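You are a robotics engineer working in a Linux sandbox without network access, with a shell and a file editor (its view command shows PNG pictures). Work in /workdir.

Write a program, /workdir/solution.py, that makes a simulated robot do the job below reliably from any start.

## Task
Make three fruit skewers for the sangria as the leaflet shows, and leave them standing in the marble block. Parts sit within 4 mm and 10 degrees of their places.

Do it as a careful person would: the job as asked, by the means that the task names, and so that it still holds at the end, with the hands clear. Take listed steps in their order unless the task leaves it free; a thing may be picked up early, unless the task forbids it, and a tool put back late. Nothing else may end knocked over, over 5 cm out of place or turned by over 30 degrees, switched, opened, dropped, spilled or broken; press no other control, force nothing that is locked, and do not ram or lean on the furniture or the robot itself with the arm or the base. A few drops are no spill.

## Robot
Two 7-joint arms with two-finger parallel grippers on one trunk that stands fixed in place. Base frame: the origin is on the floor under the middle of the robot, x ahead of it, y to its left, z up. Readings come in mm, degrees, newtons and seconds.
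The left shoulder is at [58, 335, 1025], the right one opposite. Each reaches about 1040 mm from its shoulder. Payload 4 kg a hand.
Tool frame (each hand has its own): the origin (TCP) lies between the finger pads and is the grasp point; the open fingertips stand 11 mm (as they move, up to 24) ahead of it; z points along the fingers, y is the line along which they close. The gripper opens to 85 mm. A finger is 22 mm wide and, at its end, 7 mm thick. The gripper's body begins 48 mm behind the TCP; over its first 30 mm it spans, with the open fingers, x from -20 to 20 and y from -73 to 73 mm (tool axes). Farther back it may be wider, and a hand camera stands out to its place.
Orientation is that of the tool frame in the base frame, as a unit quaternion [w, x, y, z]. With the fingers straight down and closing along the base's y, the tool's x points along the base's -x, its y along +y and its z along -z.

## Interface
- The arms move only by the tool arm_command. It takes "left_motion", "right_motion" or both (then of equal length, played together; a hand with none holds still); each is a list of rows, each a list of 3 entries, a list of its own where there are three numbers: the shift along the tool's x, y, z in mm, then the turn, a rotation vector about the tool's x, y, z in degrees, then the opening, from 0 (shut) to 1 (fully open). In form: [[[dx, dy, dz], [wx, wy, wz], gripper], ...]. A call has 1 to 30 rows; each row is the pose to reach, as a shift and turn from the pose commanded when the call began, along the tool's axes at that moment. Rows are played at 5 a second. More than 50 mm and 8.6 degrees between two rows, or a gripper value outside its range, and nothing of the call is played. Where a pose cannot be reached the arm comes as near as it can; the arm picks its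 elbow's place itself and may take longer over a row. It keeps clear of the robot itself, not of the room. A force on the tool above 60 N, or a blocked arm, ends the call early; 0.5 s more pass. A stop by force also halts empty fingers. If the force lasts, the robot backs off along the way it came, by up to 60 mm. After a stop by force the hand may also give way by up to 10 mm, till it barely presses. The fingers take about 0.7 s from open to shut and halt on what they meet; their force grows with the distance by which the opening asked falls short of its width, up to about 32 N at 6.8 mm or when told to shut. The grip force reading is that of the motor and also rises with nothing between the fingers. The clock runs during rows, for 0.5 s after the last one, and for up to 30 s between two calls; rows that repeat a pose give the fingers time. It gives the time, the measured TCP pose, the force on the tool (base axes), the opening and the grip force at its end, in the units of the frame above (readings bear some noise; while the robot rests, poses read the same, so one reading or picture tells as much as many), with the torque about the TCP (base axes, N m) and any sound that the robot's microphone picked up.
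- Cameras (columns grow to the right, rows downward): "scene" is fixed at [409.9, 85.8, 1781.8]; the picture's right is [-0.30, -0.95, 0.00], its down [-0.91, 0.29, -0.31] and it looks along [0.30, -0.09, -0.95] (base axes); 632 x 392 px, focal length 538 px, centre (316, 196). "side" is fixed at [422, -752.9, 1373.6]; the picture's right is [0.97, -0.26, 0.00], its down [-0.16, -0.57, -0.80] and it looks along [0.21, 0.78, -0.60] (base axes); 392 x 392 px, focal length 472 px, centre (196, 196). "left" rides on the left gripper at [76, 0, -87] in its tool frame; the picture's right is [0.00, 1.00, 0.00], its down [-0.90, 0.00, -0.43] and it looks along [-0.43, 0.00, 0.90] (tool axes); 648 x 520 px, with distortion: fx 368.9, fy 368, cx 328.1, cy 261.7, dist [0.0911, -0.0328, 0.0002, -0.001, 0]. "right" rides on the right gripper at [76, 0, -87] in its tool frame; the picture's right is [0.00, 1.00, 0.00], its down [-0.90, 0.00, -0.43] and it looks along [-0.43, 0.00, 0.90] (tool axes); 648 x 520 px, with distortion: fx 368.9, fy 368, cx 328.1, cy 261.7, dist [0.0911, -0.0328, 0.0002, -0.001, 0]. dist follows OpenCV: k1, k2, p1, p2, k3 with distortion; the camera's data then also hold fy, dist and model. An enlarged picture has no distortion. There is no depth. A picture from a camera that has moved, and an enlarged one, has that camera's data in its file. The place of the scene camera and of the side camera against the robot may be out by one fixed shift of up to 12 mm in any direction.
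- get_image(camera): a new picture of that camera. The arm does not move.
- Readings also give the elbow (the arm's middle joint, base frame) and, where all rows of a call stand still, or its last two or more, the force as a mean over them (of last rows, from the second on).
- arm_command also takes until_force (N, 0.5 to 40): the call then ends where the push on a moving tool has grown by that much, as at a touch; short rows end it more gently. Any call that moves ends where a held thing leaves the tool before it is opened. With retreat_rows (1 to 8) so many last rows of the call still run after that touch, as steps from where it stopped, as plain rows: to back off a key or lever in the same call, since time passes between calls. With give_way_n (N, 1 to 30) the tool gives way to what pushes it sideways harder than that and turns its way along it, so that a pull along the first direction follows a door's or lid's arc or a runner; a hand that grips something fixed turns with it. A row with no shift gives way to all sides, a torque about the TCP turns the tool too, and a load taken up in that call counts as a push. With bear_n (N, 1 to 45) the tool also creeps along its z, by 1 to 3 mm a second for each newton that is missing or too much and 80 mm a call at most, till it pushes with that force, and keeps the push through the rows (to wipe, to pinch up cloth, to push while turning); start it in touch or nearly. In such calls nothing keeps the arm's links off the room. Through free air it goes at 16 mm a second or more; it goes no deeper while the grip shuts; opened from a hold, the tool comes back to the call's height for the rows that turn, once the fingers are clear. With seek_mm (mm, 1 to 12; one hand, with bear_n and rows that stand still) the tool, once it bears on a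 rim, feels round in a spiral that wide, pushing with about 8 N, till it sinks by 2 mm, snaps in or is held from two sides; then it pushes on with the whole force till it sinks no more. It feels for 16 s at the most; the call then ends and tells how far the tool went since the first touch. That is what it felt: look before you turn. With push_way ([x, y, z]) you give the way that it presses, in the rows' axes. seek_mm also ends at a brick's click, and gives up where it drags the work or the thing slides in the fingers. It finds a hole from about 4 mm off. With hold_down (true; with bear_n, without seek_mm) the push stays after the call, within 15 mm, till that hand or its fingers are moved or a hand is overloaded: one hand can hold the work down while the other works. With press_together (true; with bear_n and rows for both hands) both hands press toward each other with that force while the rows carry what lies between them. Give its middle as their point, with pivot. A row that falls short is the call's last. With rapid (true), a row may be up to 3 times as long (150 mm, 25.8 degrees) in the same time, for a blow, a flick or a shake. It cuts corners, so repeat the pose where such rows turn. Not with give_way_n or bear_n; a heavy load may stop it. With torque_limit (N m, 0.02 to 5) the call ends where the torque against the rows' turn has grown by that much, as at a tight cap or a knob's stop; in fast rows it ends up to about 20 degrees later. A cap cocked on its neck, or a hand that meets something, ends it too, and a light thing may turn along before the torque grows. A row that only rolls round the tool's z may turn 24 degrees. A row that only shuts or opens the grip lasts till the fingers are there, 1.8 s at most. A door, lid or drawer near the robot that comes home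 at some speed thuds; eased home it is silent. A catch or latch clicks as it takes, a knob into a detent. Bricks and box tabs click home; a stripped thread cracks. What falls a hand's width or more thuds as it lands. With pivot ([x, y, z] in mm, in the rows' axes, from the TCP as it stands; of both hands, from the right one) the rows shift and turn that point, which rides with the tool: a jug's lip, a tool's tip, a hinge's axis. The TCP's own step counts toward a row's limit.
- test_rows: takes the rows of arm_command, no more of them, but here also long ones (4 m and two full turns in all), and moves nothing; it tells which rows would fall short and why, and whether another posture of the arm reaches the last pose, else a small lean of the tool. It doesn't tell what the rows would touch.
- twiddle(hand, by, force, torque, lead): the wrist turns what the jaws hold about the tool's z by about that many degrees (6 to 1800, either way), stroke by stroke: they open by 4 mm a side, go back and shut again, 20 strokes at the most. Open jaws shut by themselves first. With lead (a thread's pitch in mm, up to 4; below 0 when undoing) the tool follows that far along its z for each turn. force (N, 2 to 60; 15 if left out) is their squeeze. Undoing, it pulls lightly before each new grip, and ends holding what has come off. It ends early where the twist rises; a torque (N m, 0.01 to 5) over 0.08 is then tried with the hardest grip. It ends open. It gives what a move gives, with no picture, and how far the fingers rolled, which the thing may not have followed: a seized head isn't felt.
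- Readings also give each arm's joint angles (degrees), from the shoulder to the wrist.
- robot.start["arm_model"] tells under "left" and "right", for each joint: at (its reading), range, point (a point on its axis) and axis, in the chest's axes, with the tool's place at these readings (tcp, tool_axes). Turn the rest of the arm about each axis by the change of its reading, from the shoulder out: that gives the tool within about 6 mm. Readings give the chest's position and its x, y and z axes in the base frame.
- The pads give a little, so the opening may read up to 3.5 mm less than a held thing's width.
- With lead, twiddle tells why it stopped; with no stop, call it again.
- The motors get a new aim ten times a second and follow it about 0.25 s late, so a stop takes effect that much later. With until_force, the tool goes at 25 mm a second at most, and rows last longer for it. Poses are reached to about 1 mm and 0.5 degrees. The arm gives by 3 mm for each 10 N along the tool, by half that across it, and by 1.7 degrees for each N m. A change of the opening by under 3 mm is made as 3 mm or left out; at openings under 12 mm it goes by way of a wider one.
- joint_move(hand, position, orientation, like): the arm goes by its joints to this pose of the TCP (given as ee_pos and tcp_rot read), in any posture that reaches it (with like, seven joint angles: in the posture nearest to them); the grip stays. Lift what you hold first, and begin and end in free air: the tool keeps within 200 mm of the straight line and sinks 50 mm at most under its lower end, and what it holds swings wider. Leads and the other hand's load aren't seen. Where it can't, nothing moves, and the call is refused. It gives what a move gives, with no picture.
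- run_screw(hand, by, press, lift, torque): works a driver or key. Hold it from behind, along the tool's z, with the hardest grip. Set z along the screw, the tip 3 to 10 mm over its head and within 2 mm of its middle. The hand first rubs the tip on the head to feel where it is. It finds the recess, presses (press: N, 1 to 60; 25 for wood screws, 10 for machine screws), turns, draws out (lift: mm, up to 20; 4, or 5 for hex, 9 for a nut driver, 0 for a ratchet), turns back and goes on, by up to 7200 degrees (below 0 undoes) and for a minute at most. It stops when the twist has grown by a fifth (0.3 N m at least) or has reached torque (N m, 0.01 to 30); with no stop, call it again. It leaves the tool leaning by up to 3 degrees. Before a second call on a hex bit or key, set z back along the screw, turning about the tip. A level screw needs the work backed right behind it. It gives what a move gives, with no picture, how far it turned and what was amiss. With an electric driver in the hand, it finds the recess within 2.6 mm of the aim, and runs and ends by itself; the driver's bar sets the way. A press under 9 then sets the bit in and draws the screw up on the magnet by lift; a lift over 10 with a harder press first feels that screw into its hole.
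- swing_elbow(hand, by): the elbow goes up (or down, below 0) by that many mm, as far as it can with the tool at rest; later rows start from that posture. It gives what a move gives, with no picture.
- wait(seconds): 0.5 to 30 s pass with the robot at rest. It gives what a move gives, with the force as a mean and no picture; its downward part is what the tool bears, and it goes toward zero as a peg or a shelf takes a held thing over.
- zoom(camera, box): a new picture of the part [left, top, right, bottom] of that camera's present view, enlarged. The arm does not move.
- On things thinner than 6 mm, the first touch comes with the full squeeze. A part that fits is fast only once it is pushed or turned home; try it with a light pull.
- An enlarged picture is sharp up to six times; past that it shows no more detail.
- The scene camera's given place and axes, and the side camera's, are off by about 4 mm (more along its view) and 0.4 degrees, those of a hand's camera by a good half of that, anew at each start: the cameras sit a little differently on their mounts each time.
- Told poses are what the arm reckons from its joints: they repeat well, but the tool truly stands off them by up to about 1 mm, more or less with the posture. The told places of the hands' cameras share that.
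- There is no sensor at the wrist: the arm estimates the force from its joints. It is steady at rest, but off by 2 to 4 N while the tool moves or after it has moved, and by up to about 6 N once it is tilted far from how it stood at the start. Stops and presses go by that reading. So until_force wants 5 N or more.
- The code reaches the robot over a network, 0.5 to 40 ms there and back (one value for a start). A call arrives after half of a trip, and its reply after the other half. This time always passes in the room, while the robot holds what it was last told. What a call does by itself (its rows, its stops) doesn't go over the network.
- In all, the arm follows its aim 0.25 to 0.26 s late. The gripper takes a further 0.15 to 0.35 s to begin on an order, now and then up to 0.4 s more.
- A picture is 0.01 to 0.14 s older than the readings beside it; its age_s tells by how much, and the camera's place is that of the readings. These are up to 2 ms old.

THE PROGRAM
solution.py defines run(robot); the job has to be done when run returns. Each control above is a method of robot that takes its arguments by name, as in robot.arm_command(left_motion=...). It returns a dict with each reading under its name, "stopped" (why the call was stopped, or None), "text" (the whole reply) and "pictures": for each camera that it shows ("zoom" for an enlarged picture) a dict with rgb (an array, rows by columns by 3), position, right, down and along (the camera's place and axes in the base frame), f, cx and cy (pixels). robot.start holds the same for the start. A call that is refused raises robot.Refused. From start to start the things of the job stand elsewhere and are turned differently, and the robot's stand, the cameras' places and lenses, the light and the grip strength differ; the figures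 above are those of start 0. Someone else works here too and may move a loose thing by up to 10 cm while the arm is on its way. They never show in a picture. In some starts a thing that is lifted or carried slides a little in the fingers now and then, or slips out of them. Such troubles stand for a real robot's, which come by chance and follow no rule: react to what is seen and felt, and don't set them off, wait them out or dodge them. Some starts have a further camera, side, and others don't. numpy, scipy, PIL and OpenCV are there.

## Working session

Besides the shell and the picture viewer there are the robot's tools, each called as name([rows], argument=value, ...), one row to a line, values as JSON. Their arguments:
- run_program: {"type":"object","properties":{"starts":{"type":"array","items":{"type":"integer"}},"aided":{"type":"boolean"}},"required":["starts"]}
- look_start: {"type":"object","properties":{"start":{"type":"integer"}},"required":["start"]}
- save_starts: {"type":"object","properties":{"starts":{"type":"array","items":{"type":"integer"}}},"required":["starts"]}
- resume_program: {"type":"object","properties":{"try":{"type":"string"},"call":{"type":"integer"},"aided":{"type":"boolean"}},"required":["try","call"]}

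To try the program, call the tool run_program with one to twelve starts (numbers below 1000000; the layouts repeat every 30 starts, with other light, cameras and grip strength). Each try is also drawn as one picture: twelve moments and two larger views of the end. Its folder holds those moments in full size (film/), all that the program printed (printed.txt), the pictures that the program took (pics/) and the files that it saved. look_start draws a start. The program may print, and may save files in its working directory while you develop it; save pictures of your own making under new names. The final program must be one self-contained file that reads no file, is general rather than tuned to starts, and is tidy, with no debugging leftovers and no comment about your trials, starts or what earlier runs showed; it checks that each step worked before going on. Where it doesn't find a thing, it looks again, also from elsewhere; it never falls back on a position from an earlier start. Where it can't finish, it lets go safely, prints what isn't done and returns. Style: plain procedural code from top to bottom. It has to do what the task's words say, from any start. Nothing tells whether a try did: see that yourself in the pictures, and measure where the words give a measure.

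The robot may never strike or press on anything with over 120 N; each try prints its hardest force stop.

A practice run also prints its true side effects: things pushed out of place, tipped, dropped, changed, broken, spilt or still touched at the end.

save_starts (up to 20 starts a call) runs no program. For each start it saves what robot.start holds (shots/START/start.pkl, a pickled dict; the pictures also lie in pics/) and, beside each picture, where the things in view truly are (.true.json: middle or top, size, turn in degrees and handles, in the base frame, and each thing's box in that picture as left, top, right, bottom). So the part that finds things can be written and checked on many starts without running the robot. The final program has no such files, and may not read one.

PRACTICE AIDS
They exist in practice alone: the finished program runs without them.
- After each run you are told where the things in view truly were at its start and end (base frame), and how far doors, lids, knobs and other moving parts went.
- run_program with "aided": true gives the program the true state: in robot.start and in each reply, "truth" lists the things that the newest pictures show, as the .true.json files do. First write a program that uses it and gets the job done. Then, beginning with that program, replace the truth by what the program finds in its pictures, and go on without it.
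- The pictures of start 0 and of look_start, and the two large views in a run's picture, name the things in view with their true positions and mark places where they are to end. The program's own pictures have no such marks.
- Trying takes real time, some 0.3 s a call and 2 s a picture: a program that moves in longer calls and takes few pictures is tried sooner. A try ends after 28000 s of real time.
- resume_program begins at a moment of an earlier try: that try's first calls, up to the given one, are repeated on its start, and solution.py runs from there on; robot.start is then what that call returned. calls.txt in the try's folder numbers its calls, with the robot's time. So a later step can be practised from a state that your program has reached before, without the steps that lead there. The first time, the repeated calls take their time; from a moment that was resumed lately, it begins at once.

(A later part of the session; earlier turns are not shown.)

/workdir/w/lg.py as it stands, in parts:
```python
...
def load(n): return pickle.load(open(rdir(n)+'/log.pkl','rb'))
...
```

run_program(starts=[2], aided=true)

```text
start 2: the program ran to its end; ended at 10 s after 3 calls; force stops 0; side effects: none; picture: runs/008_start2/film.png
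truly, at the start (base frame, mm): marble block middle [761.0, -11.0, 759.0], turned -91.0 degrees; bamboo skewer middle [584.0, -47.0, 748.0], turned 94.0 degrees; orange wheel middle [776.0, -242.0, 755.0], turned 34.0 degrees; melon ball middle [583.0, 284.0, 761.0], turned 155.0 degrees; lemon wheel middle [755.0, 283.0, 755.0], turned -16.0 degrees; cored strawberry middle [595.0, -318.0, 764.0], turned -116.0 degrees; bamboo skewer middle [635.0, 24.0, 748.0], turned -82.0 degrees; orange wheel middle [601.0, -222.0, 755.0], turned -16.0 degrees; melon ball middle [667.0, 285.0, 761.0], turned -39.0 degrees; lemon wheel middle [668.0, 187.0, 755.0], turned -82.0 degrees; cored strawberry middle [585.0, 191.0, 764.0], turned 135.0 degrees; bamboo skewer middle [687.0, 13.0, 748.0], turned 86.0 degrees; orange wheel middle [680.0, -327.0, 755.0], turned -31.0 degrees; melon ball middle [754.0, 190.0, 761.0], turned 107.0 degrees; lemon wheel middle [691.0, -237.0, 755.0], turned 72.0 degrees; cored strawberry middle [764.0, -342.0, 764.0], turned -121.0 degrees
truly, at the end (base frame, mm): marble block middle [761.0, -11.0, 759.0], turned -91.0 degrees; bamboo skewer middle [584.0, -47.0, 748.0], turned 94.0 degrees; orange wheel middle [776.0, -242.0, 755.0], turned 34.0 degrees; melon ball middle [583.0, 284.0, 761.0], turned 155.0 degrees; lemon wheel middle [755.0, 283.0, 755.0], turned -16.0 degrees; cored strawberry middle [595.0, -318.0, 764.0], turned -116.0 degrees; bamboo skewer middle [635.0, 24.0, 748.0], turned -82.0 degrees; orange wheel middle [601.0, -222.0, 755.0], turned -16.0 degrees; melon ball middle [667.0, 285.0, 761.0], turned -39.0 degrees; lemon wheel middle [668.0, 187.0, 755.0], turned -82.0 degrees; cored strawberry middle [585.0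, 191.0, 764.0], turned 135.0 degrees; bamboo skewer middle [687.0, 13.0, 748.0], turned 86.0 degrees; orange wheel middle [680.0, -327.0, 755.0], turned -31.0 degrees; melon ball middle [754.0, 190.0, 761.0], turned 107.0 degrees; lemon wheel middle [691.0, -237.0, 755.0], turned 72.0 degrees; cored strawberry middle [764.0, -342.0, 764.0], turned -121.0 degrees
Traceback (most recent call last):
  File "solution.py", line 880, in run
    try: _run(spy)
         ~~~~^^^^^
  File "solution.py", line 832, in run
    survey(job)
    ~~~~~~^^^^^
  File "solution.py", line 497, in survey
    calibrate(job, hand)
    ~~~~~~~~~^^^^^^^^^^^
  File "solution.py", line 868, in g
    out = f(*a, **k)
  File "solution.py", line 350, in calibrate
    pic = look(job, hand)
  File "solution.py", line 309, in look
    position, axes = pose(job, hand)
                     ~~~~^^^^^^^^^^^
  File "solution.py", line 109, in pose
    w, x, y, z = job.reply[hand + "_tcp_rot"]
                 ~~~~~~~~~^^^^^^^^^^^^^^^^^^^
KeyError: 'left_tcp_rot'
calls 3 real 3
```

```bash
cd /workdir; ls runs | tail -3; python3 - <<'E'
import pickle,numpy as np
L=pickle.load(open('runs/008_start2/log.pkl','rb'))
e=[x for x in L if x['t']=='call'][-1]
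print(e['name'],list(e['r'].keys())); print(e['r']['text'][:600])
p=e['r']['pictures']['left']; print({k:v for k,v in p.items() if k!='rgb'})
from scipy.spatial.transform import Rotation as Rot
for s in range(0,20,3):
    S=pickle.load(open(f'shots/{s}/start.pkl','rb'))
    for h in('left','right'):
        q=S[h+'_tcp_rot']; R=Rot.from_quat([*q[1:],q[0]]).as_matrix(); p=S['pictures'][h]
        print(s,h,np.round((np.array(p['position'])-S[h+'_ee_pos'])@R,2),np.round(np.degrees(np.arcsin(-(np.array(p['along'])@R)[0])),2),np.round(np.array(p['right'])@R,4),p['f'],p['cx'],p['rgb'].shape)
E
```

```text
007_start5
007_start6
008_start2
get_image ['stopped', 'text', 'taken', 'truth', 'pictures']
taken
{'position': array([ 660.5,  275.7, 1111.4]), 'right': array([ 6.0e-04, -1.0e+00,  3.2e-03]), 'down': array([-1.e+00, -6.e-04, -5.e-04]), 'along': array([ 5.0e-04, -3.2e-03, -1.0e+00]), 'f': 368.9, 'cx': 328.1, 'cy': 261.7, 'fy': 368.0, 'dist': array([ 0.0911, -0.0328,  0.0002, -0.001 ,  0.    ]), 'model': 'radial', 'age_s': 0.029}
0 left [ 76.4  -0.3 -87.1] 25.46 [1.e-03 1.e+00 1.e-04] 368.9 328.1 (520, 648, 3)
0 right [ 76.13  -0.2  -87.05] 25.43 [-1.e-04  1.e+00  0.e+00] 368.9 328.1 (520, 648, 3)
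3 left [ 75.1   0.6 -86.6] 25.47 [-4.e-04  1.e+00 -8.e-04] 368.9 328.1 (520, 648, 3)
3 right [ 75.5    0.92 -87.2 ] 25.44 [ 1.2e-03  1.0e+00 -2.0e-04] 368.9 328.1 (520, 648, 3)
6 left [ 75.6  -0.8 -86.8] 25.49 [-8.e-04  1.e+00 -9.e-04] 368.9 328.1 (520, 648, 3)
6 right [ 74.7   -0.28 -87.2 ] 25.51 [-1.e-03  1.e+00 -3.e-04] 368.9 328.1 (520, 648, 3)
9 left [ 75.56   0.88 -86.9 ] 25.37 [1.7e-03 1.0e+00 4.0e-04] 368.9 328.1 (520, 648, 3)
9 right [ 76.5   0.4 -87. ] 25.44 [ 1.7e-03  1.0e+00 -2.0e-04] 368.9 328.1 (520, 648, 3)
12 left [ 74.8   0.6 -86.6] 25.45 [-2.e-04  1.e+00 -5.e-04] 368.9 328.1 (520, 648, 3)
12 right [ 75.7   1.  -86.9] 25.42 [-7.e-04  1.e+00 -4.e-04] 368.9 328.1 (520, 648, 3)
15 left [ 75.9    0.81 -86.5 ] 25.49 [ 3.0e-04  1.0e+00 -1.8e-03] 368.9 328.1 (520, 648, 3)
15 right [ 76.7   0.2 -87.3] 25.51 [ 8.e-04  1.e+00 -3.e-04] 368.9 328.1 (520, 648, 3)
18 left [ 7.64e+01 -5.00e-02 -8.67e+01] 25.52 [-6.e-04  1.e+00  5.e-04] 368.9 328.1 (520, 648, 3)
18 right [ 75.73  -0.63 -87.15] 25.45 [-1.0e-04  1.0e+00  1.6e-03] 368.9 328.1 (520, 648, 3)
```

```bash
cd /workdir; ls; ls w runs; sed -n 1,430p w/main.py
```

```text
pics
runs
shots
solution.py
start0
w
runs:
002_start0
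003_start0
004_start0
005_start0
006_start0
007_start1
007_start2
007_start3
007_start4
007_start5
007_start6
008_start2

w:
col.py
core.py
dbg.py
e1.py
e2.py
e3.py
e4.py
fg.py
lg.py
lib0.py
lib1.py
m0.png
m12.png
m18.png
m6.png
main.py
me.py
me2.py
mo.py
mont.py
o.png
o1.png
o2.png
o3.png
t1.py
t2.py
t3.py
t4.py
"""Make three fruit skewers as the leaflet shows and leave them standing in the marble block.

Lengths are in mm and angles in degrees. A hand's attitude is given as a yaw (the heading that it
faces) and a tilt (how far its fingers are raised from straight down toward that heading). Every
fine move is aimed with the camera of the hand that makes it.
"""
from types import SimpleNamespace as Record

import cv2
import numpy as np
from scipy.ndimage import gaussian_filter1d, maximum_filter1d
from scipy.spatial.transform import Rotation

UP = np.array([0.0, 0.0, 1.0])
SIDE = {"left": 1, "right": -1}
EASY_POSTURE = [-8, 19, 2, 96, -20, 54, 60]
CAMERA_DOWN_TILT = 25.5     # the hand's camera looks straight down
THREADING_TILT = 40         # the hand's camera looks down the bore of a held fruit

TABLE, BOARD, BLOCK_TOP = 740, 749, 778
MAP_CORNER, MAP_SIZE = np.array([500, -440]), (450, 880)    # maps of the table have one cell per mm
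LEAFLET_X, LEAFLET_HALF_WIDTH = 835, 220
BLOCK_LENGTH, BLOCK_WIDTH, SOCKET_PITCH, SOCKET_WIDTH, SOCKET_DEPTH = 236, 72, 78, 17, 20
HANDLE_LENGTH, PIN_LENGTH = 60, 105

# In the leaflet's order. colour: least hue, most hue, least saturation. rings: the radius and height
# of each circle that shows when the fruit is seen along its bore.
PARTS = {
    "skewer": Record(width=16, height=16, colour=(33, 46, 0.34)),
    "orange": Record(width=54, height=12, colour=(13, 34, 0.4), rings=[(3.45, 1), (5.7, 12), (22.5, 12)]),
    "melon": Record(width=31, height=25, colour=(62, 150, 0.16), rings=[(3.45, 1), (4.6, 25), (8.8, 25), (15.3, 13)]),
    "lemon": Record(width=44, height=12, colour=(45, 62, 0.3), rings=[(3.45, 1), (4.7, 12), (17.3, 12)]),
    "strawberry": Record(width=34, height=31, colour=(-25, 13, 0.3),
                         rings=[(3.45, 1), (4.6, 31), (6.6, 31), (16.3, 11)]),
}


class Setback(Exception):
    """A step did not go as it should."""


# ---------------------------------------------------------------- geometry

def heading(yaw):
    return np.array([np.cos(np.radians(yaw)), np.sin(np.radians(yaw)), 0.0])


def attitude(yaw, tilt):
    """The tool's axes as the columns of a matrix."""
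    cos, sin = np.cos(np.radians(tilt)), np.sin(np.radians(tilt))
    return np.column_stack([cos * heading(yaw) + sin * UP, heading(yaw - 90), sin * heading(yaw) - cos * UP])


def turned(points, yaw):
    return np.asarray(points, float) @ np.array([heading(yaw), heading(yaw + 90), UP])


def unwrapped(hand, yaw):
    """The same yaw, within the range that this hand's wrist turns through."""
    low = -180 - 20 * SIDE[hand]
    return (yaw - low) % 360 + low


def apart(a, b):
    return np.hypot(a[0] - b[0], a[1] - b[1])


def rectangle(length, width):
    return np.array([[1, 1, 0], [-1, 1, 0], [-1, -1, 0], [1, -1, 0], [1, 1, 0]]) * [length / 2, width / 2, 0]


def circle(radius, count=24):
    return radius * np.array([heading(360 * k / count) for k in range(count + 1)])


def pieces(corners, length):
    """A chain of corners, cut into straight pieces of about that length."""
    parts = []
    for a, b in zip(corners, corners[1:]):
        points = np.linspace(a, b, max(1, round(np.linalg.norm(np.subtract(b, a)) / length)) + 1)
        parts.append(np.stack([points[:-1], points[1:]], 1))
    return np.concatenate(parts)


def fingertip(opening):
    """How far the fingertips stand ahead of the TCP."""
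    return np.interp(opening, [0, 32, 44, 54, 70, 85], [24, 23.6, 22, 20.4, 16.5, 11])


def finger_drop(tilt, opening):
    """How far the fingers reach below the TCP."""
    return (fingertip(opening) - 3) * np.cos(np.radians(tilt)) + 8 * abs(np.sin(np.radians(tilt))) + 3


def socket(block, index):
    """The middle of a socket's mouth; the first is the leftmost."""
    return block.top + (1 - index) * SOCKET_PITCH * heading(block.yaw + 90)


def seat(job, hand, index, layer):
    """The point on a skewer where its fruit of that layer (from 0) rests."""
    below = sum(part.height for part in list(PARTS.values())[1:layer + 1])
    return socket(job.blocks[hand], index) + (HANDLE_LENGTH - SOCKET_DEPTH + below) * UP


# ---------------------------------------------------------------- moving

def pose(job, hand):
    w, x, y, z = job.reply[hand + "_tcp_rot"]
    return np.array(job.reply[hand + "_ee_pos"], float), Rotation.from_quat([x, y, z, w]).as_matrix()


def yaw_and_tilt(job, hand):
    axes = pose(job, hand)[1]
    yaw, tilt = np.degrees(np.arctan2([axes[0, 1], axes[2, 0]], [-axes[1, 1], -axes[2, 2]]))
    return np.array([unwrapped(hand, yaw), tilt])


def command(job, hand, rows, **options):
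    """Play rows of (shift, turn). Returns whether a force that was asked for ended them."""
    motion = [[list(shift), list(turn), job.opening[hand] / 85] for shift, turn in rows]
    job.reply = job.robot.arm_command(**{hand + "_motion": motion}, **options)
    stopped = job.reply["stopped"]
    if job.load and ("left the tool" in (stopped or "") or job.reply[hand + "_opening"] < 8):
        lost, job.load = job.load, None
        raise Setback(f"the {lost.kind} slipped out of the fingers")
    if stopped and not options:
        raise Setback(stopped)
    return bool(stopped)


def move(job, hand, position, angles=None, step=40, settle=0, **options):
    """Go straight to a position and a (yaw, tilt), by at most step mm a row. Returns whether a touch ended it."""
    job.angles[hand] = angles = job.angles[hand] if angles is None else np.array(angles, float)
    count = 30
    while count >= 30:
        (here, axes), now = pose(job, hand), yaw_and_tilt(job, hand)
        count = int(max(np.linalg.norm(position - here) / step, np.linalg.norm(angles - now) / 7.5)) + 1
        shares = np.minimum(np.arange(1, count + settle + 1)[:30] / count, 1)
        rows = [(share * (position - here) @ axes,
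                 Rotation.from_matrix(axes.T @ attitude(*(now + share * (angles - now)))).as_rotvec(degrees=True))
                for share in shares]
        if command(job, hand, rows, **options):
            return True
        if (np.linalg.norm(here + shares[-1] * (position - here) - pose(job, hand)[0]) > 12
                or np.linalg.norm(now + shares[-1] * (angles - now) - yaw_and_tilt(job, hand)) > 6):
            raise Setback("the arm fell short of a pose")
    return False


def set_opening(job, hand, opening):
    if abs(opening - job.opening[hand]) > 1:
        job.opening[hand] = min(opening, 85)
        command(job, hand, [(np.zeros(3), np.zeros(3))] * 2)


def lower(job, hand, position, expected=None, step=3, force=8):
    """Go down to a position, or till something is met; returns the height that was reached.

    The force reading is noisy, so a touch above the expected height counts only if it comes twice.
    """
    last = None
    for _ in range(6):
        touched = move(job, hand, position, step=step, until_force=force)
        height = pose(job, hand)[0][2]
        if not touched or (expected is not None and height < expected) or (last and last - height < 2):
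            break
        last = height
    return height


# ---------------------------------------------------------------- keeping clear

def cells(points):
    """The (row, column) of the map cell under each point."""
    return np.clip(np.round(np.asarray(points)[..., :2] - MAP_CORNER), 0, np.subtract(MAP_SIZE, 1)).astype(np.int32)


def raise_map(heights, outline, top):
    patch = cv2.fillConvexPoly(np.zeros_like(heights), np.ascontiguousarray(cells(outline)[:, ::-1]), float(top))
    np.maximum(heights, patch, out=heights)


def footprint(thing):
    """The outline of a loose thing, or of a skewer's handle."""
    if thing.kind == "skewer":
        return thing.at + turned(rectangle(HANDLE_LENGTH, PARTS["skewer"].width), thing.yaw)
    return thing.at + circle(PARTS[thing.kind].width / 2, 12)


def obstacle_maps(job, hand, but=None):
    """Maps of how high things stand on the table, with ever wider margins round them."""
    heights = job.ground.copy()
    raise_map(heights, rectangle(120, 2 * LEAFLET_HALF_WIDTH) + [LEAFLET_X + 60, 0, 0], TABLE + 80)
    raise_map(heights, rectangle(120, 2 * LEAFLET_HALF_WIDTH) + [LEAFLET_X + 85, 0, 0], TABLE + 300)
    for index, stack in enumerate(job.stacks):
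        base = seat(job, hand, index, 0)
        if stack:
            raise_map(heights, base + circle(7), base[2] + PIN_LENGTH)
            raise_map(heights, base + circle(13), base[2])
        for layer, kind in enumerate(stack[1:]):
            raise_map(heights, base + circle(PARTS[kind].width / 2 + 2), seat(job, hand, index, layer + 1)[2])
    for thing in job.things:
        if thing is not but:
            raise_map(heights, footprint(thing), thing.at[2] + PARTS[thing.kind].height)
            if thing.kind == "skewer":
                pin = rectangle(PIN_LENGTH, 5) + [(HANDLE_LENGTH + PIN_LENGTH) / 2, 0, 0]
                raise_map(heights, thing.at + turned(pin, thing.yaw), thing.at[2] + 11)
    return [cv2.dilate(heights, cv2.getStructuringElement(cv2.MORPH_ELLIPSE, (2 * margin + 1,) * 2))
            for margin in (1, 3, 6, 10)]


def hand_points(opening):
    """Points all over the hand, in its tool frame."""
    y, tip = opening / 2, fingertip(opening)
    boxes = [((-9, 9), (y, y + 7), (tip - 3, tip)), ((-11, 11), (y, y + 7), (tip - 38, tip - 3)),
             ((-7, 7), (y + 7, y + 12), (tip - 38, tip - 12)), ((-14, 14), (y + 5, y + 29), (tip - 60, tip - 42)),
             ((-20, 20), (0, 68), (-95, -52)), ((-56, 38), (0, 38), (-160, -85)), ((38, 96), (0, 14), (-116, -84)),
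             ((-46, 76), (0, 46), (-260, -138))]
    half = np.concatenate([np.stack(np.meshgrid(*[
        np.linspace(low, high, int((high - low) / (5 if box[2][1] > -40 else 14)) + 2) for low, high in box
    ]), -1).reshape(-1, 3) for box in boxes])
    return np.concatenate([half, half * [1, -1, 1]])


def room(maps, points, spare=0):
    """How many of the margins these points keep, if they are to stay spare mm above everything."""
    row, column = cells(points).T
    return sum(bool((points[:, 2] > heights[row, column] + spare).all()) for heights in maps)


def travel(job, hand, position, angles, step=40, settle=0):
    """Go to a pose: straight if that way is free, or else over what is in the way."""
    angles = np.array([unwrapped(hand, angles[0]), angles[1]])
    here, now = pose(job, hand)[0], yaw_and_tilt(job, hand)
    maps = obstacle_maps(job, hand)
    body = np.concatenate([hand_points(job.opening[hand])] + ([job.load.points] if job.load else []))
    count = int(max(np.linalg.norm(position - here) / 12, np.linalg.norm(angles - now) / 5)) + 2
    for level in (0, 850, 900, 960, 1010):
        start, end = (np.maximum(point, [-np.inf, -np.inf, level]) for point in (here, position))
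        if all(room(maps, start + share * (end - start) + body @ attitude(*(now + share * (angles - now))).T, 5) == 4
               for share in np.linspace(0, 1, count)):
            break
    if start[2] > here[2]:
        move(job, hand, start, now, step)
    if end[2] > position[2]:
        move(job, hand, end, angles, step)
    move(job, hand, position, angles, step, settle)


def park(job, hand):
    """Take a hand out of the way, and straighten the arm if its wrist has turned over."""
    position, angles = np.array([560.0, 330 * SIDE[hand], 1000]), (-40 * SIDE[hand], 20)
    travel(job, hand, position, angles)
    if np.abs(np.subtract(job.reply[hand + "_joint angles"], EASY_POSTURE)).max() > 70:
        x, y, z, w = Rotation.from_matrix(attitude(*angles)).as_quat()
        job.reply = job.robot.joint_move(hand=hand, position=list(position), orientation=[w, x, y, z],
                                         like=EASY_POSTURE)


def use(job, hand):
    """Make this hand the only one over the work."""
    twisted = np.abs(job.reply[hand + "_joint angles"][4]) > 100
    if job.hand and (job.hand != hand or twisted):
        park(job, job.hand)
    job.hand = hand


# ---------------------------------------------------------------- pictures

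def project(pic, points):
    offset = np.asarray(points, float) - pic["position"]
    depth = np.maximum(offset @ pic["along"], 1.0)
    x, y = offset @ pic["right"] / depth, offset @ pic["down"] / depth
    if pic.get("dist") is not None:
        k1, k2, p1, p2, k3 = pic["dist"]
        r2 = np.minimum(x * x + y * y, 2.0)
        gain = 1 + r2 * (k1 + r2 * (k2 + r2 * k3))
        x, y = (x * gain + 2 * p1 * x * y + p2 * (r2 + 2 * x * x),
                y * gain + 2 * p2 * x * y + p1 * (r2 + 2 * y * y))
    return np.stack([pic["cx"] + pic["f"] * x, pic["cy"] + pic.get("fy", pic["f"]) * y], -1)


def sample(image, pixels, border=cv2.BORDER_CONSTANT):
    grid = pixels.reshape(len(pixels), -1, 2).astype(np.float32)
    values = cv2.remap(image, grid, None, cv2.INTER_LINEAR, borderMode=border)
    return values.reshape(pixels.shape[:-1] + image.shape[2:])


def look(job, hand, at=None, size=None):
    """A calibrated picture from a hand's camera, or a close-up, size mm wide, of the point at."""
    camera = job.cameras[hand]
    if at is None:
        job.reply = job.robot.get_image(camera=hand)
        pic = dict(job.reply["pictures"][hand])
    else:
        lens = job.robot.start["pictures"][hand]
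        position, axes = pose(job, hand)
        right, down, depth = ((at - position) @ axes - [76, 0, -87]) @ camera.axes.T - camera.error
        half = max(54, size / 2 * lens["f"] / depth) * np.array([1, 0.8])
        middle = np.clip(lens["f"] * np.array([right, down]) / depth + [lens["cx"], lens["cy"]],
                         half, lens["rgb"].shape[1::-1] - half)
        job.reply = job.robot.zoom(camera=hand, box=[int(n) for n in (*(middle - half), *(middle + half))])
        pic = dict(job.reply["pictures"]["zoom"])
    pic["position"] = pic["position"] + camera.error @ np.array([pic["right"], pic["down"], pic["along"]])
    pic["rgb"] = cv2.GaussianBlur((pic["rgb"] * camera.gains).astype(np.float32), (0, 0), 0.7)
    pic["log"] = np.log(pic["rgb"] + 8)
    pic["clear"] = np.ones(pic["rgb"].shape[:2], np.float32)
    position, axes = pose(job, hand)
    y, tip = job.reply[hand + "_opening"] / 2 - 0.5, fingertip(job.reply[hand + "_opening"]) + 1
    finger = np.array([[12, y, tip], [-12, y, tip], [12, y + 13, tip], [-20, y - 4, -50], [20, y + 50, -50]])
    for side in (1, -1):
        outline = project(pic, position + finger * [1, side, 1] @ axes.T).astype(np.int32)
        cv2.fillConvexPoly(pic["clear"], cv2.convexHull(outline), 0)
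    return pic


def fit_edges(pic, image, model, start, span, strong=0.3):
    """Find the parameters, within span of start, that lay a model's edges on those of a picture.

    model(parameters) gives straight pieces of edge in space. In an image of one channel, the bright
    side is on their left. Returns the parameters and how well the edges show, from 0 to 1.
    """
    best, span = np.array(start, float), np.array(span, float)
    blur = max(1.0, pic["f"] / 700)
    count = 17 if len(best) > 3 else 35
    steps = np.stack(np.meshgrid(*[np.linspace(-1, 1, count)] * len(best)), -1).reshape(-1, len(best))
    for _ in range(4):
        ends = project(pic, model(best))
        along = ends[:, 1] - ends[:, 0]
        normal = along[:, ::-1] * [1, -1] / np.linalg.norm(along, axis=1, keepdims=True)
        rates = span[:, None] * [((project(pic, model(best + 0.01 * unit)) - ends).mean(1) * normal).sum(1) / 0.01
                                 for unit in np.eye(len(best))]
        reach = np.abs(rates).sum(0)
        offsets = np.arange(-reach.max() - 4 * blur, reach.max() + 4 * blur, 0.25)
        lines = ends[:, :1] + np.linspace(0.05, 0.95, 10)[:, None] * along[:, None]
        pixels = lines[:, None] + offsets[:, None, None] * normal[:, None, None]
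        profiles = sample(image, pixels, cv2.BORDER_REPLICATE).mean(2)
        slopes = gaussian_filter1d(profiles, 4 * blur, axis=1, order=1) * 10 * blur
        votes = np.tanh((np.linalg.norm(slopes, axis=2) if slopes.ndim == 3 else np.maximum(slopes, 0)) / strong)
        scores = sum(np.interp(steps @ rate, offsets, maximum_filter1d(vote, 2 * int(2 * far / count) + 1))
                     for rate, vote, far in zip(rates.T, votes, reach)) / len(votes)
        best += steps[np.argmax(scores - 1e-3 * (steps ** 2).sum(1))] * span
        span *= 0.3
    return best, scores.max()


def calibrate(job, hand):
    """Find how the camera sits on its mount from the open fingers, and its white from the board below."""
    pic = look(job, hand)
    position, axes = pose(job, hand)
    y = job.reply[hand + "_opening"] / 2
    finger = np.concatenate([pieces([[11, y + 6.5, 5], [11, y + 6.5, -5]], 5),
                             pieces([[9, y + 1, 11], [9, y + 6, 11]], 2.5),
                             pieces([[-6, y - 0.1, 11], [6, y - 0.1, 11]], 6),
                             pieces([[-11, y + 0.1, -22], [-11, y + 0.1, 2]], 8)])
    edges = position + np.concatenate([finger, finger[:, ::-1] * [1, -1, 1]]) @ axes.T
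    view = np.array([pic["right"], pic["down"], pic["along"]])
    error, quality = fit_edges(pic, pic["log"][..., 0], lambda shift: edges - shift @ view, (0, 0, 0), (7, 7, 12))
    if quality < 0.6:
        raise Setback(f"the {hand} camera does not show the fingers well")
    pixels = pic["rgb"].reshape(-1, 3)
    white = np.median(pixels[pixels.min(1) >= np.percentile(pixels.min(1), 88)], axis=0)
    job.cameras[hand] = Record(axes=view @ axes, error=error, gains=white.mean() / white, calibrated=True)


# ---------------------------------------------------------------- finding things

def top_view(pic, heights):
    """The picture as a map of the table, for things at these heights; black where nothing is seen."""
    x, y = np.indices(MAP_SIZE) + MAP_CORNER[:, None, None]
    pixels = project(pic, np.stack([x, y, np.broadcast_to(heights, MAP_SIZE)], -1))
    return sample(pic["rgb"] * pic["clear"][..., None], pixels)


def white_mask(rgb):
    _, saturation, value = cv2.split(cv2.cvtColor(rgb, cv2.COLOR_RGB2HSV))
    return (saturation < 0.2) & (value > 0.25 * np.percentile(value, 99))


def colour_mask(rgb, kind):
    hue, saturation, value = cv2.split(cv2.cvtColor(rgb, cv2.COLOR_RGB2HSV))
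    low, high, least = PARTS[kind].colour
    mask = ((hue - low) % 360 < high - low) & (saturation > least) & (value > 12)
    if kind == "orange" and mask.any():     # the table has the same hue, but is duller and darker
        mask &= (saturation > 0.75) | (value > 1.4 * np.median(value[mask]))
    return mask


def match_shape(mask, outline, yaws, least):
    """Where in a map's mask this outline is filled and has a free rim: (place, yaw), the best first."""
    size = int(np.linalg.norm(outline, axis=1).max()) + 6
    best, best_yaw = np.zeros(MAP_SIZE, np.float32), np.zeros(MAP_SIZE)
    for yaw in yaws:
        corners = np.round(16 * (turned(outline, yaw)[:, 1::-1] + size)).astype(np.int32)
        inside = cv2.fillConvexPoly(np.zeros((2 * size + 1,) * 2, np.float32), corners, 1, shift=4)
        rim = cv2.dilate(inside, cv2.getStructuringElement(cv2.MORPH_ELLIPSE, (11, 11))) - inside
        score = cv2.filter2D(mask.astype(np.float32), -1, inside / inside.sum() - rim / rim.sum())
        best_yaw[score > best] = yaw
        best = np.maximum(best, score)
    found = []
    while best.max() > least:
        cell = np.unravel_index(best.argmax(), MAP_SIZE)
        found.append((np.append(MAP_CORNER + cell, 0.0), best_yaw[cell]))
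        taken = cells(found[-1][0] + 1.6 * turned(outline, best_yaw[cell]))
        cv2.fillConvexPoly(best, np.ascontiguousarray(taken[:, ::-1]), 0)
    return found


def fit_block(pic, block):
    """The block as this picture shows it, given about where it is; None if it is not there."""
    outline = pieces(rectangle(BLOCK_WIDTH, BLOCK_LENGTH), 24)
    outward = turned((outline[:, 1] - outline[:, 0]), block.yaw - 90)
    facing = ((pic["position"] - block.top - turned(outline[:, 0], block.yaw)) * outward).sum(1) > 0
    outline[facing, :, 2] = TABLE - BLOCK_TOP       # a side that shows is outlined by its foot
    mouths = [pieces(rectangle(SOCKET_WIDTH, SOCKET_WIDTH)[::-1] + [0, k * SOCKET_PITCH, -0.5], 8.5) for k in (1, 0, -1)]
    edges = np.concatenate([outline] + mouths)
    found, quality = fit_edges(pic, pic["log"][..., 2], lambda p: p[:3] + turned(edges, p[3]),
                               (*block.top, block.yaw), (10, 10, 8, 3))
    return Record(top=found[:3], yaw=found[3]) if quality > 0.35 else None


def find_block(pic):
    mask = white_mask(top_view(pic, BLOCK_TOP))
    for place, yaw in match_shape(mask, rectangle(BLOCK_WIDTH + 2, BLOCK_LENGTH), range(-60, 61, 3), 0.4):
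        block = fit_block(pic, Record(top=place + BLOCK_TOP * UP, yaw=yaw))
        if block and block.top[0] < LEAFLET_X:
            return block
    return None
```

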